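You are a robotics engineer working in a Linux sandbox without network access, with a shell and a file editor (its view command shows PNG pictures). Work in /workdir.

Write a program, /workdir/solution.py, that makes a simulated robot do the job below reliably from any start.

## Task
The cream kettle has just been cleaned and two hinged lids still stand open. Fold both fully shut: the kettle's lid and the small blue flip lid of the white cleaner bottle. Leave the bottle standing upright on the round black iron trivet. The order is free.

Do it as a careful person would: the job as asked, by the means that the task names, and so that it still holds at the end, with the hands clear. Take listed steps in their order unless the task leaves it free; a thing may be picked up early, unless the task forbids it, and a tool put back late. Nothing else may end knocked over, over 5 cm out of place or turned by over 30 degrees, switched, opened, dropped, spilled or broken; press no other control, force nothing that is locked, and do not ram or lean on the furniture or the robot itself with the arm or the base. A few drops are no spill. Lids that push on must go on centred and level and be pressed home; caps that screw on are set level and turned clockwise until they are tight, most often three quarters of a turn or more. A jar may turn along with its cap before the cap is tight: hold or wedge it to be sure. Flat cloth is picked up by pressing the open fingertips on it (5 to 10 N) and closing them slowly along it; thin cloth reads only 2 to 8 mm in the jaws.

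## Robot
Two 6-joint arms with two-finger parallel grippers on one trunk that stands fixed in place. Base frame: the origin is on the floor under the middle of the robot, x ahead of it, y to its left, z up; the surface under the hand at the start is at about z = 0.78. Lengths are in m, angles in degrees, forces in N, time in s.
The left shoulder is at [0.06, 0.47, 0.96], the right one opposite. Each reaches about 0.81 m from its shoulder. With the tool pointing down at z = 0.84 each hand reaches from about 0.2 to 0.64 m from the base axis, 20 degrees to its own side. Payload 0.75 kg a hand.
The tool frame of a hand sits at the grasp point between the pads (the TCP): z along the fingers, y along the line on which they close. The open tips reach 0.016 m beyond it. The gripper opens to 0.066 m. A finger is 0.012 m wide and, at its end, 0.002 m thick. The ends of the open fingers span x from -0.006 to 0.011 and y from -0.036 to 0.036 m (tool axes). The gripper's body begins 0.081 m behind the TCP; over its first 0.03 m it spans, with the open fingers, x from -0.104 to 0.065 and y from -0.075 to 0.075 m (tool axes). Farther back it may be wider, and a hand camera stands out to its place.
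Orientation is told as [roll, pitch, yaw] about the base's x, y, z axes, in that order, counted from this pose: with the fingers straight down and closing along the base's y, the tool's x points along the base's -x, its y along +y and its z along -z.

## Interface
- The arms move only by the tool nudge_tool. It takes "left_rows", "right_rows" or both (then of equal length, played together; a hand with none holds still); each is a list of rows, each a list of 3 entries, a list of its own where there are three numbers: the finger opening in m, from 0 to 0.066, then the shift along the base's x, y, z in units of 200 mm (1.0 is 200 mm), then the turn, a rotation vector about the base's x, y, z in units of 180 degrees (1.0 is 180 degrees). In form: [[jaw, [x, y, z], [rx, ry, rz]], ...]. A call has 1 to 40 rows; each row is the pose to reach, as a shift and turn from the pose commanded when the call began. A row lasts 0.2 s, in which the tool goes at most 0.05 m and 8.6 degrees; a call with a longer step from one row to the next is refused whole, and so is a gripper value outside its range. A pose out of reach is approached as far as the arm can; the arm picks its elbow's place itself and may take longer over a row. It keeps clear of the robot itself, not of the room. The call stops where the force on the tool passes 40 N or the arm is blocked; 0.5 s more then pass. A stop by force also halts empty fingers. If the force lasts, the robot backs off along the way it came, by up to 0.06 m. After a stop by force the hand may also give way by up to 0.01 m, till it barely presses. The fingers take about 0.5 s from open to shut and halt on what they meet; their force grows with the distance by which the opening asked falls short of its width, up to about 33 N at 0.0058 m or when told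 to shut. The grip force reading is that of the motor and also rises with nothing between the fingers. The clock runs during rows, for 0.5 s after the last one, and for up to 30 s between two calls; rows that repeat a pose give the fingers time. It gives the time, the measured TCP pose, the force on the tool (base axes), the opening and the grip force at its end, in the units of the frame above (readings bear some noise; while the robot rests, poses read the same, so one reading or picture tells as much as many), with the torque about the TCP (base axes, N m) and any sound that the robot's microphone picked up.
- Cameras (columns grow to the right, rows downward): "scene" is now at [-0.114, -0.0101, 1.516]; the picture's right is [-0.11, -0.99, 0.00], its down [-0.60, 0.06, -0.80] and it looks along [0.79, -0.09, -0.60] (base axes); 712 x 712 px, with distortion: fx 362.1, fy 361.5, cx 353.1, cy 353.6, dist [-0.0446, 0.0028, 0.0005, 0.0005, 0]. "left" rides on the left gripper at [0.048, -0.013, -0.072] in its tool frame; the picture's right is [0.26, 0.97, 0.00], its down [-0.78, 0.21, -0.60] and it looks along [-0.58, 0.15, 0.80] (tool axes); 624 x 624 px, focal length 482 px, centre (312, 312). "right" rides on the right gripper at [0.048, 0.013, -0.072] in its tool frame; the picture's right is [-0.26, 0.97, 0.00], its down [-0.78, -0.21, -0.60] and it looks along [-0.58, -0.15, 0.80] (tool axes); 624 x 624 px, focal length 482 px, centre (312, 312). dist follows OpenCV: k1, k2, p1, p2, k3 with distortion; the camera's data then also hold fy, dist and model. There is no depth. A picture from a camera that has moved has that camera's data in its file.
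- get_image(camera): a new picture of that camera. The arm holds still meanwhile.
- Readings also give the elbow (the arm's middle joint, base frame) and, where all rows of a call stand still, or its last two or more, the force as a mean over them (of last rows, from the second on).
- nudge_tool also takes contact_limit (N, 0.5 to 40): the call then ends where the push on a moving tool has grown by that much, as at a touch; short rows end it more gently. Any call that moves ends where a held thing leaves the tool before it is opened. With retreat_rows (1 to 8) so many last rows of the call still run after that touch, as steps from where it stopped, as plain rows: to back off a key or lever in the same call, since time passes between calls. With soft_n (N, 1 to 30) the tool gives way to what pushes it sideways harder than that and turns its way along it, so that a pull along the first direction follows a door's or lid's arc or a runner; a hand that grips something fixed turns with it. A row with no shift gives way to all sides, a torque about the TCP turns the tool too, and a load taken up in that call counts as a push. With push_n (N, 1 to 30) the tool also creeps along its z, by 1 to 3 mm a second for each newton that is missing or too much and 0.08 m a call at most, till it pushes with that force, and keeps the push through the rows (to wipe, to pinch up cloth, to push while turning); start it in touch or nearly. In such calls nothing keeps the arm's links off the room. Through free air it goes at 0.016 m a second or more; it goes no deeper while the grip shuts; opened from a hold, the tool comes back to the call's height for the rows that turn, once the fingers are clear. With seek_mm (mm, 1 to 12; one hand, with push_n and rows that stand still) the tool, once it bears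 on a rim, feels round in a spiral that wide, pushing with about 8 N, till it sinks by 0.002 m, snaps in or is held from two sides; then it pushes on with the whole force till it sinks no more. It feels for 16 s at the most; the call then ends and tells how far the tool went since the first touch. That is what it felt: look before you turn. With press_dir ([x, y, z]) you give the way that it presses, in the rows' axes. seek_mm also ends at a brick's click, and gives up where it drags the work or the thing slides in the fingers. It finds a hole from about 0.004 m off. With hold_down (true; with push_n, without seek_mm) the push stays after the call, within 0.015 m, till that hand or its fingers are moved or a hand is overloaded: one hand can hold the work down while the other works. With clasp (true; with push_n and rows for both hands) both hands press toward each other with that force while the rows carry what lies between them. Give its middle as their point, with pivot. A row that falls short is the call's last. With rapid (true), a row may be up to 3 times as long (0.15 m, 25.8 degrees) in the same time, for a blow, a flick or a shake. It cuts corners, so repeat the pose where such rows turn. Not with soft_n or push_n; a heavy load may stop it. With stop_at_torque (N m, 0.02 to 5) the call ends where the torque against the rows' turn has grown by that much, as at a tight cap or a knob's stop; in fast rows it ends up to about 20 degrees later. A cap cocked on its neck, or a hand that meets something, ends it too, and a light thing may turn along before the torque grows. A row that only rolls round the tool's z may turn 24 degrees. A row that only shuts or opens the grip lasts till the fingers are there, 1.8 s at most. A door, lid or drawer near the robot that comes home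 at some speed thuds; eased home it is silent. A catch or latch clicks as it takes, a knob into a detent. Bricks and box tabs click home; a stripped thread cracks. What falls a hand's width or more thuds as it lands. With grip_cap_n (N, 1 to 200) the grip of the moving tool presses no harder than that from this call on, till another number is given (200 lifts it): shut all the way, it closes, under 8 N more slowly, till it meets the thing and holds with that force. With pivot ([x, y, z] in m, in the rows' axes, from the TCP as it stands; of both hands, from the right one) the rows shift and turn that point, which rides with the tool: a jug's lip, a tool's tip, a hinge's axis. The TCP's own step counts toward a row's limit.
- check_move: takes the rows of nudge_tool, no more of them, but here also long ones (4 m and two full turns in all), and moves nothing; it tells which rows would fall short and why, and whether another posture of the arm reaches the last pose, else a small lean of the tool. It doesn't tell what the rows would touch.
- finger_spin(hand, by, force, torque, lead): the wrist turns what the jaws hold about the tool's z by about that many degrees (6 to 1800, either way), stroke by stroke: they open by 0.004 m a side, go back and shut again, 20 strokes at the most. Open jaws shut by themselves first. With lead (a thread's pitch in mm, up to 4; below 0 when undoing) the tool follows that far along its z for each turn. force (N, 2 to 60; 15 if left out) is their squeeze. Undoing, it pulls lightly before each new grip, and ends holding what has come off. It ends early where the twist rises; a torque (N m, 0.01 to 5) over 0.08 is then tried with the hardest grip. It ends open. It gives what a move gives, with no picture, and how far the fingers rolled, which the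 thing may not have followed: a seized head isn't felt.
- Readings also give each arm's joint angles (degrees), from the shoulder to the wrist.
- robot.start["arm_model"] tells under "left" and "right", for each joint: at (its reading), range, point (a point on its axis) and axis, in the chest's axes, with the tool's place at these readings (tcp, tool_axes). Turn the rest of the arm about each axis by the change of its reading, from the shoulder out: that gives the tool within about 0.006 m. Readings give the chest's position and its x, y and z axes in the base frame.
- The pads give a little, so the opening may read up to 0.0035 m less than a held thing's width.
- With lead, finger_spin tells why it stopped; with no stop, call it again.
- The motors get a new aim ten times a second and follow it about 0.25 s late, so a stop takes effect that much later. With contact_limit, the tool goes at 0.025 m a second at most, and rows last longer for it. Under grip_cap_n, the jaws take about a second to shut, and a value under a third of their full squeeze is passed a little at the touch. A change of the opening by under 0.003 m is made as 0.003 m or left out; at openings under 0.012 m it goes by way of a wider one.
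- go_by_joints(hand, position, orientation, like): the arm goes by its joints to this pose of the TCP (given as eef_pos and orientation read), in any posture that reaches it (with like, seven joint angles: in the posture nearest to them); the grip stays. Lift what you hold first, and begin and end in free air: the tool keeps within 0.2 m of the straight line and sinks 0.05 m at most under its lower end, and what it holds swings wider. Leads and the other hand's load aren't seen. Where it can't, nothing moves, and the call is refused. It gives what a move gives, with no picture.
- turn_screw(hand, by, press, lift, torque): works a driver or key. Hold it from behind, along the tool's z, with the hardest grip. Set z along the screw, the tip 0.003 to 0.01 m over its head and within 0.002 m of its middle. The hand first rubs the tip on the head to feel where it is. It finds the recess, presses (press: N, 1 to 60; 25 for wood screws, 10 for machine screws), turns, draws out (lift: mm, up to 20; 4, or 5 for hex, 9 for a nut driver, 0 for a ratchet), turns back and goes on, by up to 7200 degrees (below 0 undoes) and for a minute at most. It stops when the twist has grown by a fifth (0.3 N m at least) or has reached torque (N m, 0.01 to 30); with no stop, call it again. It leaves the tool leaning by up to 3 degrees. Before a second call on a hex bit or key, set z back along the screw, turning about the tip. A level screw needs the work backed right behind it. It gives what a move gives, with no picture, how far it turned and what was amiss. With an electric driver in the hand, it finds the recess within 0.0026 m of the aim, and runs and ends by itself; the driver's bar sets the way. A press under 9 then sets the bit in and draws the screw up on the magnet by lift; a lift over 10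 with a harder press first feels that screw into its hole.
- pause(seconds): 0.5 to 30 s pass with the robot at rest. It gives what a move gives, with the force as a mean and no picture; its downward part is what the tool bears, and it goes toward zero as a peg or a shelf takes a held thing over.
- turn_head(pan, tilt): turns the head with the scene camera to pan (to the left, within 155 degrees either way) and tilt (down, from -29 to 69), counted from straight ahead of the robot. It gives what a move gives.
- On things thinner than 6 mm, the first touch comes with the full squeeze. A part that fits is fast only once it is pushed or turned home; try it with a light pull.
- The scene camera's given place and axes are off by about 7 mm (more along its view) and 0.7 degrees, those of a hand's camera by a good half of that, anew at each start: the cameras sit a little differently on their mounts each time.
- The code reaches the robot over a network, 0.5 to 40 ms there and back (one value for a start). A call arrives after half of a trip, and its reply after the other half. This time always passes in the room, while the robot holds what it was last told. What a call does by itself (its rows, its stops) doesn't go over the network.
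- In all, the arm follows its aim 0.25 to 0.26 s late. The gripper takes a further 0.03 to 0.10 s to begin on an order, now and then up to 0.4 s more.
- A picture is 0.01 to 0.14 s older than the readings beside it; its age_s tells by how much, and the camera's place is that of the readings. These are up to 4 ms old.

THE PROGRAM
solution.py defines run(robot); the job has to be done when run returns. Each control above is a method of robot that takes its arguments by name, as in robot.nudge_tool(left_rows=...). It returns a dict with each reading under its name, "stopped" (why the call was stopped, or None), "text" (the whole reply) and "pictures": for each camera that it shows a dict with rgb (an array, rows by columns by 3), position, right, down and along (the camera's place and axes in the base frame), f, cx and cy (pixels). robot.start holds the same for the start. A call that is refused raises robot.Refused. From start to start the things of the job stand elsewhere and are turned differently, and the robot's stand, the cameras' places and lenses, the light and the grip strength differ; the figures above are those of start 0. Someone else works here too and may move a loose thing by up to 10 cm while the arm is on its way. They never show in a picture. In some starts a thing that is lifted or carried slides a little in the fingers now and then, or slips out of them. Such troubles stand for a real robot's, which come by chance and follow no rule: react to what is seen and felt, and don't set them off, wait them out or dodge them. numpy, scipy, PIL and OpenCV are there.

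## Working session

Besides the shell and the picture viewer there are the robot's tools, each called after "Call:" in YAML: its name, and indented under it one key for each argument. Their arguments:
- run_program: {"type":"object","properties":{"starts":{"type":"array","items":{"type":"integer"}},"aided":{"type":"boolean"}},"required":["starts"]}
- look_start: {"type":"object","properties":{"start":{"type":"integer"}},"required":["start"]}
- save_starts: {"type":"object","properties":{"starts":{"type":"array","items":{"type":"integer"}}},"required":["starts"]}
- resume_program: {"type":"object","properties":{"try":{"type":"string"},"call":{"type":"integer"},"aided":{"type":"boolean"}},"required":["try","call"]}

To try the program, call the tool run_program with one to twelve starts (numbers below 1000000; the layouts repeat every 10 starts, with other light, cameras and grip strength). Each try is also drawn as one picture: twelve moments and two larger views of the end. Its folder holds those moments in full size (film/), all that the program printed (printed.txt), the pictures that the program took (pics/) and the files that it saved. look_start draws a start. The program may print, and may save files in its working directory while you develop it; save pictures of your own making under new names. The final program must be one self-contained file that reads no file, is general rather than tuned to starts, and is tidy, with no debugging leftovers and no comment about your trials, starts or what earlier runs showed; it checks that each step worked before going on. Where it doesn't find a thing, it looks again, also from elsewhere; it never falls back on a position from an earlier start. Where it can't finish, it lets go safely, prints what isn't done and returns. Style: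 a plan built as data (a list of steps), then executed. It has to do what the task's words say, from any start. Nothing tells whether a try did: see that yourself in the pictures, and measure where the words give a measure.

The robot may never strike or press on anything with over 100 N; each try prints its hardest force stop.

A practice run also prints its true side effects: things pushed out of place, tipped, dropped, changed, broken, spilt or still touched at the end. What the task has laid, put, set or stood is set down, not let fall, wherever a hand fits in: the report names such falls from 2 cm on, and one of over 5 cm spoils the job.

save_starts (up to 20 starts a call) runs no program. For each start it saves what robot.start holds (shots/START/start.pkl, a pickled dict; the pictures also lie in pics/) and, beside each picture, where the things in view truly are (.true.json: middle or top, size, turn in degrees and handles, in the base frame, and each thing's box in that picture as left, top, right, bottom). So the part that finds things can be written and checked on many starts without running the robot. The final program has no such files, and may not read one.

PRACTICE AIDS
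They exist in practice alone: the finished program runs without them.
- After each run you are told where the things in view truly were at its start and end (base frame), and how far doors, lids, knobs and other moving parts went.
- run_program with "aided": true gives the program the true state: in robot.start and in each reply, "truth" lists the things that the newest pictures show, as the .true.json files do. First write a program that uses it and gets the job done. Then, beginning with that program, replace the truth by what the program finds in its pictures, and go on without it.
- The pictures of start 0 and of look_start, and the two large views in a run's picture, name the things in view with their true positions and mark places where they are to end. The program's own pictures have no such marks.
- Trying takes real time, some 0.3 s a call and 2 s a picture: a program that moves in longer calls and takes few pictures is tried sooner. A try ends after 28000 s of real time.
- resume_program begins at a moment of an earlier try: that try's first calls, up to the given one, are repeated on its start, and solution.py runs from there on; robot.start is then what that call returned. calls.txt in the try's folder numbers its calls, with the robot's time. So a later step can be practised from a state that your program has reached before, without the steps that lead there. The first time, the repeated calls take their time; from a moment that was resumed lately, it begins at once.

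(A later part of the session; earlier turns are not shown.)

```bash
cd /workdir; head -c 29000 src/e_job.py
```

```text
# --------------------------------------------------------------------------
# What is known of the scene, and how it is kept up to date
# --------------------------------------------------------------------------

# Places from which the left hand looks (TCP, lean, roll); the right hand's are their mirror images.
LOOKOUT = ((0.20, 0.33, 1.24), 12, 15)
SURVEYS = [((0, 48), [((0.44, 0.17, 1.20), 45, -160), ((0.36, 0.12, 1.21), 65, -160), ((0.30, 0.20, 1.18), 10, -30)]),
           ((-12, 55), [((0.30, 0.42, 1.22), 0, 0), ((0.46, 0.36, 1.20), 30, -150), ((0.22, 0.16, 1.22), 0, 40)])]
UNKNOWN = [[0.6, 0.0, TABLE + 0.33, 0.4]]       # what the hands keep clear of until the things are found
CLUTTER = [[0.89, y, TABLE + 0.2, 0.23] for y in np.arange(-0.6, 0.61, 0.15)]     # the back of the table
FLOORS = TABLE, TABLE + Trivet.MARK[2]
FALLEN = 35                                     # the tilt from which the bottle counts as fallen
STANDING = turns(6)[:3]
LYING = [turn @ rot([0, math.pi / 2, 0]) for turn in turns(16)]


class Scene:
    def __init__(self, robot):
        self.rig = Rig(robot)
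        self.things = {Kettle: None, Bottle: None, Trivet: None}
        self.latched = set()         # the things whose lids were heard to click home

    def __getitem__(self, kind):
        return self.things[kind]

    def posts(self, but=None):
        others = [thing for kind, thing in self.things.items() if kind is not but]
        return CLUTTER + [post for thing in others for post in (thing.posts() if thing else UNKNOWN)]

    def off_trivet(self, point):
        """How far a point is from the trivet's axis."""
        return norm((point - self[Trivet].foot)[:2])

    def under(self, point):
        """The place on the table or the trivet below a point."""
        return np.r_[point[:2], FLOORS[self.off_trivet(point) < Trivet.RADIUS]]

    def is_level(self, point):
        """Whether the bottle would stand there wholly on the trivet, or wholly on the free part of the table."""
        return abs(self.off_trivet(point) - Trivet.RADIUS) > 0.047 and 0.26 < point[0] < 0.6

    def go(self, hand, place, lean, roll):
        arm = self.rig.arms[hand]
        place = np.array(place) * [1, arm.side, 1]
        self.rig.travel(hand, arm.posture(place, aim(arm.azimuth(place), lean, roll * arm.side)), self.posts())

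    def stand_back(self):
        for hand in HANDS:
            self.go(hand, *LOOKOUT)

    def candidates(self, kind, views):
        """Fits of a thing where it was or standing anywhere; for the bottle then also lying."""
        known = search([self[kind]], views) if self[kind] else []
        if kind is not Bottle:
            yield known + search(anywhere(kind), views)
            return
        yield known + search([guess for floor in FLOORS
                              for guess in by_cap(views, floor + Bottle.MARK[2], STANDING)], views)
        yield search(by_cap(views, TABLE + 0.028, LYING), views)

    def find(self, kind, views):
        """A thing as the views show it for sure, or None."""
        for fits in self.candidates(kind, views):
            for fit in best_of([fit for fit in fits if sure(fit, views)], views):
                fit = rested(fit, views) if kind is Bottle else fit
                strike_out(fit, views)
                return fit
        return None

    def update(self, views):
        self.things = {kind: self.find(kind, views) for kind in self.things}
        return all(self.things.values())

    def survey(self):
        """Looks at the table from many sides, which also calibrates the cameras and the arms."""
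        self.stand_back()
        for (pan, tilt), stations in 2 * SURVEYS:
            self.rig.note(self.rig.robot.turn_head(pan=pan, tilt=tilt))
            views = [self.rig.look(camera) for camera in CAMERAS]
            for hand in HANDS:
                for station in stations:
                    self.go(hand, *station)
                    views.append(self.rig.look(hand))
                self.go(hand, *LOOKOUT)
            if self.update(views):
                return
        raise Trouble("cannot find the " + " and the ".join(kind.NAME for kind in self.things if not self[kind]))

    def review(self):
        """Takes the hands away and looks how things stand."""
        self.stand_back()
        if not self.update([self.rig.look(camera) for camera in CAMERAS]):
            self.survey()

    def confirm(self, kind, hand, steps=None, within=0.015):
        """Fits a thing anew from the hand that is near it, and makes sure that it is still about there."""
        views = [self.rig.look(hand), self.rig.look("scene")]
        fit = refine(self[kind], views, steps or kind.FREE)
        if not sure(fit, views, 0.8) or norm(fit.mark() - self[kind].mark()) > within:
            raise Trouble("the %s is not where it was" % kind.NAME)
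        self.things[kind] = fit

    def hands_near(self, point):
        """The hands with their arms, the nearest first."""
        return sorted(self.rig.arms.items(), key=lambda item: norm(item[1].shoulder - point))

    def passable(self, hand, postures, but, **bends):
        """Whether postures were found, are easy on the arm and keep clear of all but one thing."""
        arm, posts = self.rig.arms[hand], self.posts(but)
        return bool(postures) and all(arm.at_ease(q, **bends) and self.rig.room(hand, q, posts) > 0.005
                                      for q in postures)


def levelling(axes):
    """The least turn that makes the z of these axes point up."""
    across = np.cross(axes[:, 2], UP)
    return rot(across * math.atan2(norm(across), axes[2, 2]) / max(norm(across), 1e-9))


def rested(bottle, views):
    """A freely fitted bottle, stood exactly on the table or the trivet where it is all but upright.

    The lid of a fallen one is left for later, as it cannot be judged against the table."""
    if bottle.tilt() > FALLEN:
        return refine(Bottle(bottle.foot, bottle.axes), views, Bottle.POSE)
    if bottle.tilt() > 4:
        return bottle
    foot = np.r_[bottle.mark()[:2], min(FLOORS, key=lambda floor: abs(floor - bottle.foot[2]))]
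    return refine(Bottle(foot, levelling(bottle.axes) @ bottle.axes, bottle.lid), views, Bottle.FREE)


# --------------------------------------------------------------------------
# Folding a lid shut with the closed fingertips
# --------------------------------------------------------------------------

def kettle_sweep(kettle, slope):
    """Where the fingertips go: down behind the lid, then along the arc of its knob."""
    wide = Kettle.LIDS[-1]
    behind = kettle.on_lid(wide, [0.07, 0, 0.05 + 0.01 * math.tan(slope)])
    return [behind + 0.06 * UP, behind] + [kettle.on_lid(a, [0.072, 0, 0.028]) for a in np.linspace(wide, 6, 7)]


def flip_sweep(bottle, slope):
    """Where the fingertips go: down behind the lid, up under its edge, over its arc and down onto the cap.

    The rising finger lifts the edge steeply; a level push that high up would tip the bottle over."""
    flank = UP + bottle.axes[:, 0] * math.tan(max(slope, 0))
    points = [bottle.on_lid(a, [0.04, 0, 0.008]) - (0.009 + 0.00042 * (a - 90)) * flank if a >= 90 else
              bottle.on_lid(a, [np.interp(a, [0, 45], [0.026, 0.031]), 0, np.interp(a, [0, 12], [0.004, 0.008])])
              for a in np.linspace(bottle.lid + 22, 0, 13)]
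    return [np.r_[points[0][:2], bottle.mark()[2] + 0.072]] + points


@dataclass(frozen=True)
class Lid:
    """How a thing's lid is shut."""
    kind: type
    sweep: Callable
    slope: float         # the best slope of the pushing flank, in degrees from the vertical; 20 more or less will do
    pace: float          # way per row

    def is_shut(self, scene):
        return scene[self.kind].lid < (20 if self.kind in scene.latched else 5)

    def holds_for(self, ahead):
        """Tool axes whose fingers push toward ahead with their flank, and its slope; the handiest first."""
        options = []
        for lean, azimuth in [(0, 0)] + [(lean, 30 * k) for lean in (10, 20, 30, 40, 50) for k in range(12)]:
            z = aim(math.radians(azimuth), lean, 0)[:, 2]
            slope = math.radians(13) - math.atan2(z @ ahead, -z[2])
            amiss, aside = abs(math.degrees(slope) - self.slope), math.degrees(math.asin(z @ np.cross(UP, ahead)))
            for twist in (0, 15, -15) if amiss < 20 else ():
                toward = rot_z(math.radians(twist)) @ ahead
                x = -unit(toward - z * (toward @ z))
                options.append((amiss + 0.3 * abs(aside) + 0.4 * abs(twist), np.c_[x, np.cross(z, x), z], slope))
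        return [option[1:] for option in sorted(options, key=lambda option: option[0])]

    def prepare(self, scene, thing=None):
        thing = thing or scene[self.kind]
        if thing.tilt() > 10:
            return None
        for wrist, (hand, arm) in product((40, 20), scene.hands_near(thing.mark())):
            for axes, slope in self.holds_for(thing.axes[:, 0]):
                entry, start, *rest = self.sweep(thing, slope)
                down = arm.route([(point - axes @ NIB, axes) for point in (entry, start)])
                over = down and arm.stroke(down[-1], rest + [rest[-1] + 0.02 * UP], 0.05)
                if over and scene.passable(hand, down + over, self.kind, wrist=wrist):
                    return hand, down[0], axes, slope
        return None

    def shut(self, scene, hand, axes, slope):
        rig = scene.rig
        _, start, *rest = self.sweep(scene[self.kind], slope)
        rig.grip(hand, 0.0)
        rig.glide(hand, [(start - axes @ NIB, axes)], 0.012)
        rig.settle(hand, start, NIB)
        scene.confirm(self.kind, hand, dict(x=0.004, y=0.004))
        scene.latched.discard(self.kind)
        clicks = rig.clicks
        rig.stroke(hand, rest, self.pace)
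        for _ in range(3):
            if rig.clicks == clicks:
                rig.press(hand, 0.004)
        if rig.clicks > clicks:
            scene.latched.add(self.kind)
        rig.stroke(hand, [rest[-1] + 0.02 * UP], 0.008)
        rig.withdraw(hand, 0.05)


KETTLE_LID = Lid(Kettle, kettle_sweep, slope=20, pace=0.006)
FLIP_LID = Lid(Bottle, flip_sweep, slope=0, pace=0.003)


# --------------------------------------------------------------------------
# Moving the bottle by its cap
# --------------------------------------------------------------------------

HOLD = np.array([0.0, 0.0, 0.2])         # where the TCP goes on the bottle
CLEARANCE = 0.017 * UP                   # how far above a place its foot is carried
HOVER = FLOORS[1] + CLEARANCE[2]
FIRM, SWIVELLING = 200, 14               # grips that hold the bottle fast, and that let it swing
ELBOWS = 58, 48                          # the least bends of a laden elbow, the better first
BACK_OFF = 0.085                         # how far from the cap the hand starts and ends
SWERVES = np.radians([0, 25, -25, 50, -50])      # how far the fingers may point aside from the arm


def at_height(point, z):
    return np.r_[point[:2], z]


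def place_on_trivet(scene):
    """The trivet's middle, or a little off it where the kettle's handle comes near."""
    middle, handle = scene[Trivet].mark(), scene[Kettle].at([-0.135, 0, Trivet.MARK[2]])
    return middle + unit(middle - handle) * np.clip(0.085 - norm(middle - handle), 0, 0.025)


def setting_down(place, axes):
    """The poses by which a hand stands the bottle on a place and leaves it."""
    return [(place + CLEARANCE + HOLD, axes), (place + HOLD - 0.01 * UP, axes),
            (place + HOLD - BACK_OFF * axes[:, 2], axes)]


def take(scene, hand, axes, depth, squeeze):
    """Closes the fingers on the cap, gently at first, with the TCP by depth beyond its middle."""
    rig = scene.rig
    rig.glide(hand, [(scene[Bottle].at(HOLD) - 0.035 * axes[:, 2], axes)], 0.012)
    scene.confirm(Bottle, hand)
    target = scene[Bottle].at(HOLD) + depth * axes[:, 2]
    rig.glide(hand, [(target, axes)], 0.008)
    rig.settle(hand, target)
    rig.grip(hand, 0.0, grip_cap_n=8)
    rig.grip(hand, 0.0, grip_cap_n=squeeze)
    if not rig.holds(hand):
        raise Trouble("the fingers missed the cap")


def check_held(scene, hand, expected):
    """Makes sure that the bottle is still held, and looks how it hangs."""
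    if not scene.rig.holds(hand):
        raise Trouble("the bottle slipped out of the fingers")
    scene.things[Bottle] = expected
    scene.confirm(Bottle, hand, Bottle.POSE, within=0.04)


def move_held(scene, hand, foot, pace, turn=np.eye(3)):
    """Takes the held bottle's foot to a point, turning it upright and by a turn about the vertical."""
    rig, bottle = scene.rig, scene[Bottle]
    tcp, tool = rig.pose(hand)
    turn = turn @ levelling(bottle.axes)
    rig.reach(hand, foot + turn @ (tcp - bottle.foot), turn @ tool, pace)
    now, axes = rig.pose(hand)
    turn = axes @ tool.T
    check_held(scene, hand, Bottle(now + turn @ (bottle.foot - tcp), turn @ bottle.axes, bottle.lid))


def lift(scene, hand):
    for _ in range(3):
        move_held(scene, hand, at_height(scene[Bottle].foot, HOVER), 0.005)
        if scene[Bottle].foot[2] > HOVER - 0.008:
            return
    raise Trouble("the bottle does not come up")


def set_down(scene, hand):
    """Lowers the held bottle until the hand follows no further, and lets go."""
    rig, bottle = scene.rig, scene[Bottle]
    tcp, tool = rig.pose(hand)
    floor = scene.under(tcp)[2]
    rig.glide(hand, [(tcp - max(bottle.foot[2] - floor, 0.005) * UP, tool)], 0.003)
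    stalls = 0
    for _ in range(12):
        stalls = stalls + 1 if rig.press(hand, 0.005) < 0.002 else 0
        if stalls == 2:
            break
    rig.grip(hand, 0.046)
    rig.grip(hand, OPEN)
    scene.things[Bottle] = bottle.moved(z=floor - bottle.foot[2])


def clear_rim(scene, hand):
    """Takes the held bottle off the trivet's rim, to whichever side is nearer."""
    tcp, tool = scene.rig.pose(hand)
    beyond = scene.off_trivet(tcp) - Trivet.RADIUS
    if abs(beyond) < 0.047:
        outward = unit((tcp - scene[Trivet].foot) * [1, 1, 0])
        scene.rig.glide(hand, [(tcp + (math.copysign(0.06, beyond) - beyond) * outward, tool)], 0.008)


def is_on_trivet(scene):
    return scene[Bottle].tilt() < 4 and scene.off_trivet(scene[Bottle].foot) < 0.04


def prepare_carry(scene):
    bottle, place = scene[Bottle], place_on_trivet(scene)
    cap = bottle.at(HOLD)
    if has_fallen(scene):
        return None
    for elbow, (hand, arm), swerve, veer in product(ELBOWS, scene.hands_near(cap), SWERVES, SWERVES):
        start, end = arm.azimuth(cap) + swerve, arm.azimuth(place) + veer
        # A lid that is still open has to be on the far side of the fingers, and within reach afterwards.
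        placed = Bottle(place, rot_z(end - start) @ bottle.axes, bottle.lid)
        if bottle.lid > 30 and (heading(start) @ bottle.axes[:, 0] > -0.8 or not FLIP_LID.prepare(scene, placed)):
            continue
        for lean in (50, 40, 60, 30, 68):
            first, last = aim(start, lean, 0), aim(end, lean, 0)
            route = arm.route([(cap - BACK_OFF * first[:, 2], first), (cap, first),
                               (at_height(cap, HOVER) + HOLD, first)] + setting_down(place, last))
            if scene.passable(hand, route, Bottle, elbow=elbow):
                return hand, route[0], first, last
    return None


def carry(scene, hand, first, last):
    rig = scene.rig
    take(scene, hand, first, 0.002, FIRM)
    lift(scene, hand)
    move_held(scene, hand, at_height(place_on_trivet(scene), HOVER), 0.012, last @ first.T)
    for _ in range(3):
        views = [rig.look(camera) for camera in CAMERAS if camera != hand]
        for kind in (Kettle, Bottle):
            strike_out(scene[kind], views)
        scene.things[Trivet] = scene.find(Trivet, views) or scene[Trivet]
        above = at_height(place_on_trivet(scene), HOVER)
        if scene[Bottle].tilt() < 4 and norm((scene[Bottle].foot - above)[:2]) < 0.015:
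            break
        move_held(scene, hand, above, 0.008)
    set_down(scene, hand)
    rig.withdraw(hand, BACK_OFF)


def has_fallen(scene):
    return scene[Bottle].tilt() > FALLEN


def raising_arc(cap, place, first, last):
    """Poses that take a fallen bottle's cap up and over until the bottle hangs above a place."""
    way, turn = place + CLEARANCE + HOLD - cap, rotvec(last @ first.T)
    return [(cap + way * [1 - math.cos(a), 1 - math.cos(a), math.sin(a)], rot(turn * math.sin(a)) @ first)
            for a in np.radians([15, 30, 45, 60, 75, 90])]


def prepare_raising(scene):
    bottle = scene[Bottle]
    cap, along = bottle.at(HOLD), unit(bottle.axes[:, 2] * [1, 1, 0])
    lain_on = [bottle.foot + distance * along for distance in np.arange(0.0, 0.23, 0.03)]
    places = [scene.under(point) for point in lain_on if scene.is_level(point)]
    for elbow, place, (hand, arm), roll in product(ELBOWS, places, scene.hands_near(cap), (0, 180)):
        leaning = [aim(math.atan2(along[1], along[0]), lean, roll) for lean in (0, 25, -25, 45, -45)]
        for first, last in product(leaning[:3], leaning):
            route = arm.route([(cap - BACK_OFF * first[:, 2], first), (cap, first)]
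                              + raising_arc(cap, place, first, last) + setting_down(place, last))
            if scene.passable(hand, route, Bottle, elbow=elbow):
                return hand, route[0], first, last, place
    return None


def raise_bottle(scene, hand, first, last, place):
    """Lifts a fallen bottle by its cap, so that it swings upright in the light grip, and stands it on a place."""
    rig = scene.rig
    take(scene, hand, first, -0.008, SWIVELLING)     # the bottle's shoulders have to swing past the fingertips
    bottle = scene[Bottle]
    arc = raising_arc(bottle.at(HOLD), place, first, last)
    rig.glide(hand, arc, 0.008)
    rig.grip(hand, 0.0, grip_cap_n=FIRM)
    hanging = Bottle(rig.pose(hand)[0] - HOLD, levelling(bottle.axes) @ bottle.axes, bottle.lid)
    swings = [hanging.moved(roll=angle * last[0, 1], pitch=angle * last[1, 1]) for angle in np.arange(-0.6, 0.61, 0.1)]
    check_held(scene, hand, best_of(swings, [rig.look(camera) for camera in CAMERAS], coarse=2)[0])
    for _ in range(2):
        move_held(scene, hand, place + CLEARANCE, 0.005)
    set_down(scene, hand)
    rig.withdraw(hand, BACK_OFF)


# --------------------------------------------------------------------------
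# The plan
# --------------------------------------------------------------------------

@dataclass(frozen=True)
class Step:
    goal: str
    kind: type           # the thing that is worked on
    done: Callable       # (scene) -> whether the goal is seen to hold
    prepare: Callable    # (scene) -> hand, posture to start from and details; None where it cannot be done now
    act: Callable        # (scene, hand, *details)
    tries: int = 5


PLAN = [
    Step("the kettle's lid is shut", Kettle, KETTLE_LID.is_shut, KETTLE_LID.prepare, KETTLE_LID.shut),
    Step("the bottle is upright", Bottle, lambda scene: not has_fallen(scene), prepare_raising, raise_bottle),
    Step("the bottle's flip lid is shut", Bottle, FLIP_LID.is_shut, FLIP_LID.prepare, FLIP_LID.shut),
    Step("the bottle stands on the trivet", Bottle, is_on_trivet, prepare_carry, carry, tries=7),
]


def let_go(scene):
    """Sets down what a hand holds, and backs the hands out from among the things."""
    rig = scene.rig
    for hand in HANDS:
        with suppress(Trouble):
            if rig.holds(hand):
                clear_rim(scene, hand)
        with suppress(Trouble):
            if rig.holds(hand):
                set_down(scene, hand)
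        with suppress(Trouble):
            if rig.holds(hand):
                rig.grip(hand, OPEN)
            if rig.pose(hand)[0][2] < TABLE + 0.3:
                rig.withdraw(hand, BACK_OFF)


def next_step(scene, plan, tried):
    """The first step that is not done and can be tried now, with what it has prepared."""
    for step in plan:
        if tried[step] < step.tries and not step.done(scene) and (prepared := step.prepare(scene)):
            return step, *prepared
    return None


def execute(scene, plan):
    """Works through the plan, looking after each try how things stand."""
    tried = Counter()
    scene.survey()
    while chosen := next_step(scene, plan, tried):
        step, hand, posture, *details = chosen
        tried[step] += 1
        try:
            scene.rig.travel(hand, posture, scene.posts())
            scene.confirm(step.kind, hand)
            step.act(scene, hand, *details)
        except Trouble as trouble:
            print("Setback in seeing that %s: %s." % (step.goal, trouble))
            let_go(scene)
        scene.review()


def run(robot):
    scene = Scene(robot)
    try:
        execute(scene, PLAN)
    except Trouble as trouble:
        print("Cannot go on: %s." % trouble)
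        let_go(scene)
    left_undone = [step.goal for step in PLAN if not (all(scene.things.values()) and step.done(scene))]
    print("Not seen to be done: %s." % "; ".join(left_undone) if left_undone else "The job is done.")
```

```bash
cd /workdir/dev; cat spy.py stage_drop.py; cat calls.py; cat ../runs/016_start48/notes.txt | cut -c1-220; ls ../runs/016_start48
```

```text
# ---- development instrumentation ----
import pickle, time
np.set_printoptions(precision=4,suppress=True,linewidth=200)
class Spy:
    def __init__(s,robot):
        s._r=robot; s.start=robot.start; s.Refused=robot.Refused; s.truth={}; s.log=[('start',{},robot.start)]; s._t(robot.start)
    def _t(s,r):
        for t in reversed(r.get('truth') or []): s.truth[t['name']]=t
    def __getattr__(s,n):
        f=getattr(s._r,n)
        def g(**kw):
            r=f(**kw); s._t(r); s.log.append((n,kw,r))
            extra=[l for l in r['text'].split('\n') if not l.startswith(('time','left','right','chest','head','taken'))]
            if extra: say(' | '.join(extra)[:200])
            return r
        return g
SPY=None; LINES=[]; MINS={}
def say(*a):
    LINES.append('[%d] '%(len(SPY.log)-1)+' '.join(str(x) for x in a))
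def tell(t,kind):
    if t is None: return kind.NAME+' NONE'
    o='%s %s yaw %.0f tilt %.1f lid %.0f'%(kind.NAME,t.foot,math.degrees(math.atan2(t.axes[1,0],t.axes[0,0])),t.tilt(),t.lid)
    T=SPY.truth
    if kind is Bottle and 'cream cleaner' in T:
        b=T['cream cleaner']; o+=' | centre err %s true yaw %s tilt %s lid %s'%(((t.at([0,0,.103])-b['centre'])*1e3).round(),b.get('yaw',0)-90,b['tilt'],T.get('cream cleaner flip lid',{}).get('now'))
    if kind is Kettle and 'kettle lid' in T: o+=' | true lid %s'%T['kettle lid']['now']
    return o
def ratio(t,views):
    if t is None: return ''
    a=sum(overlap(v,t.parts(),t.mark(),t.DETAIL)[:,3] for v in views); return 'edges %.2f of %.2f'%(a[0]/max(a[1],1e-9),a[1])
_find=Scene.find
def find(s,kind,views):
    import copy; old=s[kind]; keep=[copy.copy(v) for v in views]
    for v in keep: v.maps=[m.copy() for m in v.maps]
    t0=time.process_time(); new=_find(s,kind,views); MINS.setdefault(kind.NAME,[]).append(ratio(new,keep)[6:10])
    if kind is Bottle or old is None or new is None or norm(old.foot-new.foot)>0.004 or abs(old.lid-new.lid)>5: say('find',len(views),tell(new,kind),ratio(new,keep),'%.1fs'%(time.process_time()-t0))
    return new
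Scene.find=find
_cl=Scene.confirm
def confirm(s,kind,hand,steps=None,**k):
    old=s[kind]
    try: _cl(s,kind,hand,steps,**k)
    except Trouble:
        V=s.rig.calibration.views[-2:]; f=refine(old,V,steps or kind.FREE); say('confirm FAILED',tell(f,kind),ratio(f,V),'%.1fmm'%(1e3*norm(f.mark()-old.mark()))); raise
    V=s.rig.calibration.views[-2:]; MINS.setdefault('close',[]).append(ratio(s[kind],V)[6:10])
    say('close %.1fmm'%(norm(old.mark()-s[kind].mark())*1e3),tell(s[kind],kind),ratio(s[kind],V),'jaw %.4f'%s.rig.opening(hand))
Scene.confirm=confirm
_ns=next_step
def next_step(*a):
    t0=time.process_time(); r=_ns(*a)
    if r: say('STEP',r[0].goal,r[1],np.degrees(r[2]).round(),'lean %.0f'%math.degrees(math.acos(-r[3][2,2])),'slope %.0f'%math.degrees(r[4]) if np.ndim(r[4])==0 else '','%.1fs'%(time.process_time()-t0))
    return r
_press=Rig.press
def press(s,h,d):
    r=_press(s,h,d); say('press %.1f'%(r*1e3),s.state[h+'_force']); return r
Rig.press=press
_run=run
def run(robot):
    global SPY
    SPY=Spy(robot); LINES.clear(); MINS.clear()
    try: _run(SPY)
    finally:
        say(MINS); pickle.dump(SPY.log,open('log.pkl','wb')); open('notes.txt','w').write('\n'.join(LINES)+'\n')


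# ---- staging: let go of the bottle over the trivet's rim, once ----
_carry=carry; STAGED=[]
def staged_carry(scene,hand,first,last):
    if STAGED: return _carry(scene,hand,first,last)
    STAGED.append(1); rig=scene.rig
    take(scene,hand,first,0.002,FIRM); lift(scene,hand)
    rng=np.random.default_rng(int(abs(SPY.start['left_force'][1]*1000+SPY.start['right_force'][0]*77+SPY.start['left_eef_pos'][0]*1e4)))
    mid=scene[Trivet].foot; d=rng.uniform(0.085,0.105); u=unit((scene[Bottle].foot-mid)*[1,1,0])
    move_held(scene,hand,at_height(mid+u*d,HOVER),0.012)
    say('STAGED DROP at %.3f'%d)
    rig.grip(hand,OPEN)
    raise Trouble('staged drop')
PLAN[3]=Step(PLAN[3].goal,Bottle,is_on_trivet,prepare_carry,staged_carry,7)
_run2=run
def run(robot):
    STAGED.clear(); _run2(robot)
import pickle,sys,numpy as np
L=pickle.load(open('/workdir/runs/%s/log.pkl'%sys.argv[1],'rb'))
for i in range(int(sys.argv[2]),min(len(L),int(sys.argv[3]))):
    n,k,r=L[i]
    if n!='nudge_tool': print(i,k.get('camera')); continue
    h='right' if 'right_rows' in k else 'left'
    b=[t for t in r.get('truth') or [] if t['name']=='cream cleaner']
    print(i,h[0],len(k[h+'_rows']),k.get('grip_cap_n',''),r[h+'_eef_pos'],r[h+'_orientation'],'jaw',r[h+'_opening'],r[h+'_finger_force'],'F',r[h+'_force'],(r.get('stopped') or '')[:30],r.get('heard') or '','|',*[(t['centre'],t.get('yaw'),t['tilt']) for t in b[:1]])
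[20] find 9 kettle [0.5211 0.2251 0.78  ] yaw 89 tilt 0.0 lid 82 | true lid 82.0 edges 0.59 of 5.52 17.5s
[20] find 9 bottle [ 0.4959 -0.1643  0.78  ] yaw -17 tilt 0.0 lid 120 | centre err [-4. -4.  0.] true yaw -16.0 tilt 0 lid 120.0 edges 0.53 of 1.45 4.2s
[20] find 9 trivet [0.5166 0.0165 0.78  ] yaw 0 tilt 0.0 lid 0 edges 0.39 of 2.09 4.2s
[20] STEP the kettle's lid is shut left [ 40.  28.  40.  -8.  83. 124.] lean 30 slope 28 0.0s
[23] close 0.4mm kettle [0.5214 0.2252 0.78  ] yaw 89 tilt 0.0 lid 82 | true lid 82.0 edges 0.50 of 1.26 jaw 0.0659
[27] close 1.5mm kettle [0.5228 0.2245 0.78  ] yaw 89 tilt 0.0 lid 82 | true lid 82.0 edges 0.57 of 0.86 jaw 0.0000
[28] heard: click
[34] find 3 kettle [0.522  0.2233 0.78  ] yaw 88 tilt 0.0 lid 0 | true lid -0.0 edges 0.57 of 2.35 7.5s
[34] find 3 bottle [ 0.4964 -0.1651  0.78  ] yaw -17 tilt 0.0 lid 121 | centre err [-4. -5.  0.] true yaw -16.0 tilt 0 lid 120.0 edges 0.59 of 0.62 3.5s
[34] STEP the bottle's flip lid is shut right [ 46.  28.  49. -11.  98.  58.] lean 10 slope 3 0.0s
[37] close 1.0mm bottle [ 0.4975 -0.1652  0.78  ] yaw -16 tilt 0.0 lid 123 | centre err [-3. -5.  0.] true yaw -16.0 tilt 0 lid 120.0 edges 0.60 of 0.33 jaw 0.0659
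[43] close 0.6mm bottle [ 0.498  -0.1655  0.78  ] yaw -16 tilt 0.0 lid 123 | centre err [-2. -5.  0.] true yaw -16.0 tilt 0 lid 120.0 edges 0.71 of 0.10 jaw 0.0000
[45] heard: click
[51] find 3 bottle [ 0.4963 -0.1644  0.78  ] yaw -18 tilt 0.0 lid 0 | centre err [-4. -4.  0.] true yaw -16.0 tilt 0 lid -0.0 edges 0.58 of 0.59 2.8s
[51] STEP the bottle stands on the trivet right [ 21.   1. 107.  48.  39. -72.] lean 50  0.3s
[54] close 2.3mm bottle [ 0.4984 -0.1653  0.78  ] yaw -26 tilt 0.0 lid 0 | centre err [-2. -5.  0.] true yaw -16.0 tilt 0 lid -0.0 edges 0.56 of 0.31 jaw 0.0659
[57] close 0.6mm bottle [ 0.498  -0.1659  0.78  ] yaw -26 tilt 0.0 lid 0 | centre err [-2. -6.  0.] true yaw -16.0 tilt 0 lid -0.0 edges 0.58 of 0.26 jaw 0.0659
[66] close 29.2mm bottle [ 0.4846 -0.1662  0.7818] yaw 7 tilt 3.8 lid 0 | centre err [-6. -4. -1.] true yaw -22.0 tilt 1 lid 0.4 edges 0.62 of 0.24 jaw 0.0359
[69] close 0.9mm bottle [ 0.4857 -0.1652  0.8115] yaw 3 tilt 0.3 lid 0 | centre err [-6. -4. -2.] true yaw -22.0 tilt 3 lid 0.6 edges 0.61 of 0.23 jaw 0.0359
[72] close 1.7mm bottle [ 0.5012 -0.0732  0.8181] yaw 9 tilt 0.6 lid 0 | centre err [-2. -6. -2.] true yaw -25.0 tilt 3 lid 0.5 edges 0.58 of 0.21 jaw 0.0351
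[72] STAGED DROP at 0.089
[78] find 3 bottle [ 0.5449 -0.128   0.8057] yaw -15 tilt 91.3 lid 0 | centre err [-4. -5.  0.] true yaw -97.0 tilt 90 lid 0.0 edges 0.68 of 0.69 5.5s
[78] STEP the bottle is upright right [ 18.  31.  79.  -1.  69. 112.] lean 0  0.0s
[81] close 2.2mm bottle [ 0.5458 -0.1268  0.8057] yaw -16 tilt 91.3 lid 0 | centre err [-5. -4.  0.] true yaw -97.0 tilt 90 lid 0.0 edges 0.55 of 0.34 jaw 0.0659
[84] close 1.2mm bottle [ 0.5469 -0.127   0.8057] yaw -17 tilt 91.3 lid 0 | centre err [-5. -4.  0.] true yaw -97.0 tilt 90 lid 0.0 edges 0.67 of 0.29 jaw 0.0659
[96] close 23.2mm bottle [ 0.5751 -0.1209  0.7947] yaw 72 tilt 8.5 lid 0 | centre err [11. -7.  2.] true yaw -92.0 tilt 4 lid -0.0 edges 0.47 of 0.23 jaw 0.0335
[99] close 5.2mm bottle [ 0.5181 -0.1285  0.795 ] yaw 83 tilt 7.4 lid 0 | centre err [-2. -4. -3.] true yaw -92.0 tilt 8 lid -0.0 edges 0.58 of 0.25 jaw 0.0331
[100] stops so far: 1, the hardest at 40 N | stopped in row 3 (right hand): the force on the tool passed its limit at 40 N (the readings are from after the stop); the commanded pose is now the measured one
[101] stops so far: 1, the hardest at 40 N | stopped in row 5 (right hand): the held thing left the tool; the commanded pose is now the measured one
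[102] stops so far: 1, the hardest at 40 N
[103] stops so far: 1, the hardest at 40 N
[106] find 3 bottle [ 0.5639 -0.1339  0.8044] yaw 65 tilt 90.7 lid 0 | centre err [-4. -3.  0.] true yaw -8.0 tilt 90 lid 0.0 edges 0.61 of 0.61 9.1s
[106] STEP the bottle is upright right [  51.   29.   82.   -1.   67. -123.] lean 0  0.0s
[107] stops so far: 1, the hardest at 40 N
[109] close 3.1mm bottle [ 0.5667 -0.1362  0.8044] yaw 65 tilt 90.7 lid 0 | centre err [-1. -4.  0.] true yaw -8.0 tilt 90 lid 0.0 edges 0.43 of 0.15 jaw 0.0659
[110] stops so far: 1, the hardest at 40 N
[112] close 0.9mm bottle [ 0.5676 -0.136   0.8044] yaw 65 tilt 90.7 lid 0 | centre err [-0. -4.  0.] true yaw -8.0 tilt 90 lid 0.0 edges 0.41 of 0.12 jaw 0.0659
[113] stops so far: 1, the hardest at 40 N
[114] stops so far: 1, the hardest at 40 N
[115] stops so far: 1, the hardest at 40 N
[116] stops so far: 1, the hardest at 40 N
[117] stops so far: 1, the hardest at 40 N
[118] stops so far: 1, the hardest at 40 N
[119] stops so far: 1, the hardest at 40 N
[120] stops so far: 1, the hardest at 40 N
[125] close 12.9mm bottle [ 0.604  -0.1383  0.7845] yaw 157 tilt 8.2 lid 0 | centre err [ 1. -5. -5.] true yaw -17.0 tilt 7 lid -0.0 edges 0.73 of 0.11 jaw 0.0390
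[126] stops so far: 1, the hardest at 40 N
[128] close 1.6mm bottle [ 0.562  -0.1371  0.7938] yaw 161 tilt 0.8 lid 0 | centre err [-0. -5. -6.] true yaw -17.0 tilt 2 lid -0.0 edges 0.74 of 0.12 jaw 0.0390
[129] stops so far: 1, the hardest at 40 N
[131] close 0.4mm bottle [ 0.5666 -0.132   0.796 ] yaw 155 tilt 0.4 lid 0 | centre err [-0. -4. -6.] true yaw -17.0 tilt 2 lid -0.0 edges 0.74 of 0.12 jaw 0.0390
[132] stops so far: 1, the hardest at 40 N
[133] stops so far: 1, the hardest at 40 N
[133] press 2.8 [5.4, 6.2, -0.3]
[134] stops so far: 1, the hardest at 40 N
[134] press 2.2 [4.4, 5.7, 1.4]
[135] stops so far: 1, the hardest at 40 N
[135] press 0.5 [13.5, 14.7, 7.9]
[136] stops so far: 1, the hardest at 40 N
[136] press 0.1 [13.8, 14.7, 11.7]
[137] stops so far: 1, the hardest at 40 N
[138] stops so far: 1, the hardest at 40 N
[139] stops so far: 1, the hardest at 40 N
[140] stops so far: 1, the hardest at 40 N
[143] find 3 bottle [ 0.561  -0.1313  0.78  ] yaw 160 tilt 0.0 lid 0 | centre err [-2. -3.  0.] true yaw -17.0 tilt 0 lid -0.0 edges 0.60 of 0.60 2.6s
[143] STEP the bottle stands on the trivet right [35.  8. 99. -1. 22. -2.] lean 50  0.0s
[144] stops so far: 1, the hardest at 40 N
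[146] close 2.7mm bottle [ 0.5634 -0.1326  0.78  ] yaw 152 tilt 0.0 lid 0 | centre err [ 0. -5.  0.] true yaw -17.0 tilt 0 lid -0.0 edges 0.61 of 0.27 jaw 0.0659
[147] stops so far: 1, the hardest at 40 N
[149] close 1.2mm bottle [ 0.5641 -0.1315  0.78  ] yaw 152 tilt 0.0 lid 0 | centre err [ 1. -3.  0.] true yaw -17.0 tilt 0 lid -0.0 edges 0.60 of 0.19 jaw 0.0659
[150] stops so far: 1, the hardest at 40 N
[151] stops so far: 1, the hardest at 40 N
[152] stops so far: 1, the hardest at 40 N
[153] stops so far: 1, the hardest at 40 N
[154] stops so far: 1, the hardest at 40 N
[155] stops so far: 1, the hardest at 40 N
[156] stops so far: 1, the hardest at 40 N
[157] stops so far: 1, the hardest at 40 N
[158] stops so far: 1, the hardest at 40 N
[159] stops so far: 2, the hardest at 40 N | stopped in row 3 (right hand): the force on the tool passed its limit at 40 N (the readings are from after the stop); the commanded pose is now the measured one
[160] stops so far: 2, the hardest at 40 N
[161] stops so far: 2, the hardest at 40 N
[161] press 3.8 [2.3, 1.7, 2.5]
[162] stops so far: 2, the hardest at 40 N
[162] press 0.2 [2.7, 2.2, 5.4]
[163] stops so far: 2, the hardest at 40 N
[163] press 0.8 [6.3, 5.0, 7.7]
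[164] stops so far: 2, the hardest at 40 N
[165] stops so far: 2, the hardest at 40 N
[166] stops so far: 2, the hardest at 40 N
[167] stops so far: 2, the hardest at 40 N
[170] find 3 bottle [ 0.5582 -0.1348  0.78  ] yaw 161 tilt 0.0 lid 0 | centre err [-2. -4.  0.] true yaw -17.0 tilt 0 lid -0.0 edges 0.59 of 0.60 2.4s
[170] STEP the bottle stands on the trivet right [ 35.   7. 100.  -1.  21.  -2.] lean 50  0.0s
[171] stops so far: 2, the hardest at 40 N
[173] close 2.6mm bottle [ 0.5608 -0.1352  0.78  ] yaw 151 tilt 0.0 lid 0 | centre err [ 1. -4.  0.] true yaw -17.0 tilt 0 lid -0.0 edges 0.63 of 0.27 jaw 0.0655
[174] stops so far: 2, the hardest at 40 N
[176] close 0.7mm bottle [ 0.56   -0.1352  0.78  ] yaw 149 tilt 0.0 lid 0 | centre err [ 0. -4.  0.] true yaw -17.0 tilt 0 lid -0.0 edges 0.55 of 0.20 jaw 0.0655
[177] stops so far: 2, the hardest at 40 N
[178] stops so far: 2, the hardest at 40 N
[179] stops so far: 2, the hardest at 40 N
[180] stops so far: 2, the hardest at 40 N
[181] stops so far: 2, the hardest at 40 N
[182] stops so far: 2, the hardest at 40 N
[183] stops so far: 2, the hardest at 40 N
[184] stops so far: 2, the hardest at 40 N
[185] stops so far: 2, the hardest at 40 N
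[187] close 5.1mm bottle [ 0.5659 -0.127   0.8165] yaw 159 tilt 1.3 lid 0 | centre err [ 1. -4. -1.] true yaw -16.0 tilt 3 lid -0.0 edges 0.76 of 0.15 jaw 0.0374
[188] stops so far: 2, the hardest at 40 N
[189] stops so far: 2, the hardest at 40 N
[191] close 1.2mm bottle [0.5159 0.0034 0.8133] yaw 170 tilt 0.7 lid 0 | centre err [ 2. -3. -2.] true yaw -4.0 tilt 2 lid -0.0 edges 0.78 of 0.14 jaw 0.0374
[194] stops so far: 2, the hardest at 40 N
[195] stops so far: 2, the hardest at 40 N
[195] press 3.1 [8.9, 8.9, 3.9]
[196] stops so far: 2, the hardest at 40 N
[196] press 0.5 [7.7, 8.1, 6.0]
[197] stops so far: 2, the hardest at 40 N
[197] press -0.3 [7.9, 8.3, 7.4]
[198] stops so far: 2, the hardest at 40 N
[199] stops so far: 2, the hardest at 40 N
[200] stops so far: 2, the hardest at 40 N
[201] stops so far: 2, the hardest at 40 N
[204] find 3 bottle [0.5176 0.0056 0.798 ] yaw -6 tilt 0.0 lid 0 | centre err [-0. -3.  0.] true yaw -4.0 tilt 0 lid -0.0 edges 0.60 of 0.58 2.5s
[204] {'kettle': ['0.59', '0.57', '0.57', '0.57', '0.58', '0.57', '0.57', '0.57'], 'bottle': ['0.53', '0.59', '0.58', '0.68', '0.61', '0.60', '0.59', '0.60'], 'trivet': ['0.39', '0.42', '0.40', '0.43', '0.43', '0.38', '0
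calls.txt
film
film.png
log.pkl
notes.txt
pics
printed.txt
solution.py
```

```bash
cd /workdir/dev; python calls.py 016_start48 40 140 2>&1 | cut -c1-230
```

```text
40 r 2  [0.4373, -0.1371, 0.9905] [-0.7, -12.2, -14.4] jaw 0.0 20.6 F [-9.8, -8.4, -5.6]   | ([0.5, -0.16, 0.883], 74.0, 0)
41 r 2  [0.4358, -0.1364, 0.9868] [-0.8, -12.1, -14.1] jaw 0.0 20.1 F [-4.9, -4.9, -2.6]   | ([0.5, -0.16, 0.883], 74.0, 0)
42 right
43 scene
44 r 40  [0.4953, -0.1558, 1.0209] [8.1, -17.0, -21.3] jaw 0.0 20.6 F [5.3, 6.0, 6.7]   | ([0.5, -0.16, 0.883], 74.0, 0)
45 r 5  [0.4966, -0.1562, 1.0143] [9.0, -17.6, -21.3] jaw 0.0 20.7 F [13.4, 12.4, 15.9]  click | ([0.501, -0.16, 0.883], 74.0, 0)
46 r 3  [0.4938, -0.1579, 1.0219] [8.2, -17.0, -21.4] jaw 0.0 20.6 F [-14.2, -11.5, -8.2]   | ([0.5, -0.16, 0.883], 74.0, 0)
47 r 6  [0.4819, -0.1565, 1.063] [7.6, -16.6, -21.5] jaw 0.0 20.3 F [1.0, -0.6, -8.7]   | ([0.5, -0.16, 0.883], 74.0, 0)
48 r 15  [0.2022, -0.3276, 1.2472] [-4.9, -13.0, 62.5] jaw 0.0659 0.1 F [5.3, 8.6, 11.9]   | ([0.5, -0.16, 0.883], 74.0, 0)
49 scene
50 left
51 right
52 r 16  [0.4698, -0.2166, 1.0328] [-5.6, -49.2, 65.8] jaw 0.0659 0.0 F [1.2, 1.8, 6.2]   | ([0.5, -0.16, 0.883], 74.0, 0)
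53 right
54 scene
55 r 6  [0.4841, -0.1809, 1.0009] [-5.0, -49.4, 65.4] jaw 0.0659 0.1 F [-13.1, -6.8, -0.3]   | ([0.5, -0.16, 0.883], 74.0, 0)
56 right
57 scene
58 r 6  [0.5024, -0.1589, 0.9775] [-4.8, -49.8, 65.8] jaw 0.0659 0.0 F [-12.8, -8.5, 1.5]   | ([0.5, -0.16, 0.883], 74.0, 0)
59 r 2  [0.499, -0.1581, 0.9765] [-3.9, -49.3, 66.0] jaw 0.0659 0.2 F [-4.6, -1.2, -4.1]   | ([0.5, -0.16, 0.883], 74.0, 0)
60 r 4 8 [0.4991, -0.1583, 0.9769] [-4.0, -49.4, 66.2] jaw 0.0406 7.1 F [-0.2, 0.5, -0.2]   | ([0.5, -0.16, 0.883], 74.0, 0)
61 r 4 8 [0.4991, -0.1583, 0.9768] [-3.8, -49.5, 66.1] jaw 0.0406 7.4 F [-0.1, 0.4, 0.5]   | ([0.5, -0.16, 0.883], 74.0, 0)
62 r 4 200 [0.4991, -0.1578, 0.9767] [-3.4, -49.6, 65.5] jaw 0.0402 25.0 F [5.2, 1.3, 1.3]   | ([0.5, -0.16, 0.883], 73.0, 0)
63 r 9  [0.4991, -0.1579, 1.003] [-3.5, -48.8, 65.9] jaw 0.0406 26.1 F [-1.2, 1.0, -8.1]   | ([0.499, -0.167, 0.883], 70.0, 2)
64 r 3  [0.5002, -0.1581, 1.0067] [-2.8, -49.0, 64.9] jaw 0.0359 25.8 F [-1.9, 0.7, -16.4]   | ([0.497, -0.165, 0.885], 68.0, 1)
65 right
66 scene
67 r 9  [0.488, -0.1501, 1.0382] [-8.3, -48.9, 68.8] jaw 0.0359 25.5 F [11.2, 5.4, -11.1]   | ([0.491, -0.161, 0.916], 68.0, 3)
68 right
69 scene
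70 r 9  [0.4999, -0.0567, 1.0469] [-8.8, -49.9, 69.1] jaw 0.0351 26.4 F [-18.0, -14.7, -12.6]   | ([0.502, -0.067, 0.923], 65.0, 3)
71 right
72 scene
73 r 4  [0.5005, -0.0545, 1.051] [-8.6, -50.6, 68.8] jaw 0.0659 0.0 F [-9.4, -6.8, -4.5]   | ([0.54, -0.225, 0.804], -7.0, 90)
74 r 9  [0.468, -0.1135, 1.1131] [-9.3, -51.4, 69.3] jaw 0.0659 0.1 F [15.1, 13.1, 3.5]   | ([0.538, -0.225, 0.803], -7.0, 90)
75 r 16  [0.2064, -0.3259, 1.2463] [-5.3, -12.7, 62.9] jaw 0.0659 0.1 F [2.2, 1.2, -9.1]   | ([0.538, -0.225, 0.803], -7.0, 90)
76 scene
77 left
78 right
79 r 24  [0.5248, -0.3226, 0.8815] [1.4, -1.0, -93.3] jaw 0.0659 0.2 F [-10.8, -2.9, 2.8]   | ([0.538, -0.225, 0.803], -7.0, 90)
80 right
81 scene
82 r 5  [0.5306, -0.3164, 0.8408] [2.3, -0.5, -92.8] jaw 0.0659 0.0 F [1.5, 0.1, 6.8]   | ([0.538, -0.225, 0.803], -7.0, 90)
83 right
84 scene
85 r 6  [0.5262, -0.3173, 0.8078] [2.4, -0.4, -92.8] jaw 0.0659 0.0 F [4.1, 1.3, 5.4]   | ([0.538, -0.225, 0.803], -7.0, 90)
86 r 4 8 [0.5253, -0.3182, 0.8054] [2.0, -0.5, -92.9] jaw 0.0386 8.0 F [-0.6, -0.5, 4.7]   | ([0.537, -0.225, 0.803], -7.0, 90)
87 r 4 8 [0.5254, -0.3182, 0.8054] [2.0, -0.5, -92.9] jaw 0.0386 7.7 F [-0.6, -0.1, 5.8]   | ([0.537, -0.225, 0.803], -7.0, 90)
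88 r 4 14 [0.5254, -0.3182, 0.8054] [2.1, -0.5, -92.9] jaw 0.0382 12.5 F [-6.1, -2.0, 4.9]   | ([0.537, -0.225, 0.803], -7.0, 90)
89 r 40  [0.5451, -0.1318, 0.9809] [3.2, 42.2, -92.6] jaw 0.0335 13.5 F [-23.8, -10.2, -8.3]   | ([0.547, -0.116, 0.894], -2.0, 4)
90 r 2  [0.5469, -0.1241, 0.982] [3.5, 42.4, -92.4] jaw 0.0335 12.6 F [-24.5, -12.1, -11.1]   | ([0.549, -0.109, 0.895], -2.0, 4)
91 r 4 200 [0.5469, -0.1239, 0.9817] [3.4, 42.3, -92.3] jaw 0.0335 25.7 F [-24.1, -9.5, -9.4]   | ([0.549, -0.108, 0.895], -2.0, 4)
92 scene
93 left
94 right
95 right
96 scene
97 r 5  [0.5425, -0.1435, 0.9843] [-7.7, 44.8, -100.3] jaw 0.0331 25.5 F [-19.7, -6.1, -8.4]   | ([0.533, -0.123, 0.9], -2.0, 8)
98 right
99 scene
100 r 3  [0.5443, -0.1431, 0.9693] [-1.1, 45.3, -94.8] jaw 0.0331 25.0 F [-20.2, -7.6, -7.3] stopped in row 3 (right hand):  | ([0.542, -0.123, 0.884], -1.0, 4)
101 r 7  [0.5456, -0.1425, 0.9553] [-2.2, 45.4, -96.0] jaw 0.0 20.5 F [8.2, 2.3, 2.3] stopped in row 5 (right hand):  | ([0.466, -0.115, 0.803], 82.0, 90)
102 r 9  [0.5438, -0.2052, 1.0097] [-3.4, 45.1, -97.2] jaw 0.0 21.3 F [2.4, 2.3, -7.7]   | ([0.466, -0.115, 0.803], 82.0, 90)
103 r 29  [0.206, -0.3245, 1.2426] [-4.9, -12.5, 62.6] jaw 0.0659 0.1 F [8.0, 6.7, 12.1]   | ([0.466, -0.115, 0.803], 82.0, 90)
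104 scene
105 left
106 right
107 r 19  [0.3674, -0.0983, 0.8868] [-1.0, 2.4, 174.2] jaw 0.0659 0.0 F [2.1, 2.2, 5.3]   | ([0.466, -0.115, 0.803], 82.0, 90)
108 right
109 scene
110 r 6  [0.3711, -0.0938, 0.8363] [-0.6, 1.8, 174.8] jaw 0.0659 0.1 F [1.9, 3.2, 6.0]   | ([0.466, -0.115, 0.803], 82.0, 90)
111 right
112 scene
113 r 5  [0.3726, -0.0974, 0.8098] [-0.8, 1.7, 174.3] jaw 0.0659 0.0 F [2.2, 3.0, 5.8]   | ([0.466, -0.115, 0.803], 82.0, 90)
114 r 2  [0.3706, -0.0973, 0.8081] [-0.8, 1.8, 174.6] jaw 0.0659 0.0 F [2.7, 2.0, -0.7]   | ([0.466, -0.115, 0.803], 82.0, 90)
115 r 4 8 [0.3693, -0.0972, 0.8069] [-0.7, 1.7, 174.9] jaw 0.0394 8.0 F [-0.4, -1.6, -1.0]   | ([0.466, -0.115, 0.803], 82.0, 90)
116 r 4 8 [0.3693, -0.0972, 0.8069] [-0.7, 1.8, 174.9] jaw 0.0394 7.7 F [-0.2, -1.2, 0.3]   | ([0.466, -0.115, 0.803], 82.0, 90)
117 r 4 14 [0.3693, -0.0972, 0.8069] [-0.6, 1.8, 174.9] jaw 0.0394 12.5 F [0.2, -1.7, 0.3]   | ([0.466, -0.115, 0.803], 82.0, 90)
118 r 40  [0.5551, -0.1182, 0.984] [1.8, 44.7, 175.9] jaw 0.039 13.5 F [-18.3, -18.8, -10.8]   | ([0.58, -0.129, 0.89], 73.0, 7)
119 r 2  [0.5626, -0.1194, 0.9858] [1.9, 45.0, 175.8] jaw 0.039 13.7 F [-19.0, -20.0, -10.4]   | ([0.588, -0.13, 0.892], 73.0, 7)
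120 r 4 200 [0.5633, -0.1193, 0.9849] [2.0, 45.1, 175.8] jaw 0.039 26.0 F [-17.6, -18.9, -9.5]   | ([0.588, -0.131, 0.891], 73.0, 7)
121 scene
122 left
123 right
124 right
125 scene
126 r 6  [0.5515, -0.1231, 0.9986] [1.5, 36.8, 175.0] jaw 0.039 25.9 F [-0.1, 0.8, -15.0]   | ([0.562, -0.131, 0.903], 73.0, 2)
127 right
128 scene
129 r 2  [0.5538, -0.1213, 1.0012] [0.1, 37.3, 174.2] jaw 0.039 25.5 F [22.9, 23.4, -3.2]   | ([0.566, -0.128, 0.905], 73.0, 2)
130 right
131 scene
132 r 7  [0.5521, -0.1232, 0.9843] [0.5, 37.1, 174.6] jaw 0.039 25.8 F [7.0, 7.3, 0.2]   | ([0.564, -0.13, 0.889], 73.0, 2)
133 r 2  [0.5521, -0.1233, 0.9811] [0.4, 37.1, 174.6] jaw 0.039 25.6 F [5.4, 6.2, -0.3]   | ([0.564, -0.13, 0.885], 73.0, 2)
134 r 2  [0.5529, -0.1229, 0.9787] [0.2, 37.4, 174.6] jaw 0.039 26.3 F [4.4, 5.7, 1.4]   | ([0.565, -0.13, 0.883], 73.0, 1)
135 r 2  [0.5551, -0.1226, 0.9786] [0.4, 38.4, 175.0] jaw 0.039 25.5 F [13.5, 14.7, 7.9]   | ([0.566, -0.13, 0.883], 73.0, 2)
136 r 2  [0.5555, -0.1227, 0.9785] [0.2, 38.9, 175.1] jaw 0.039 26.0 F [13.8, 14.7, 11.7]   | ([0.567, -0.13, 0.883], 73.0, 2)
137 r 4  [0.5542, -0.1219, 0.9746] [-0.6, 38.5, 174.3] jaw 0.0464 0.7 F [11.0, 11.6, 6.3]   | ([0.563, -0.128, 0.883], 73.0, 0)
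138 r 4  [0.5542, -0.1223, 0.9736] [-0.5, 38.4, 174.4] jaw 0.0659 0.1 F [6.8, 7.4, 3.1]   | ([0.563, -0.128, 0.883], 73.0, 0)
139 r 9  [0.5045, -0.1189, 1.0505] [-1.1, 38.5, 173.1] jaw 0.0659 0.1 F [4.9, 4.4, -6.0]   | ([0.563, -0.128, 0.883], 73.0, 0)
```

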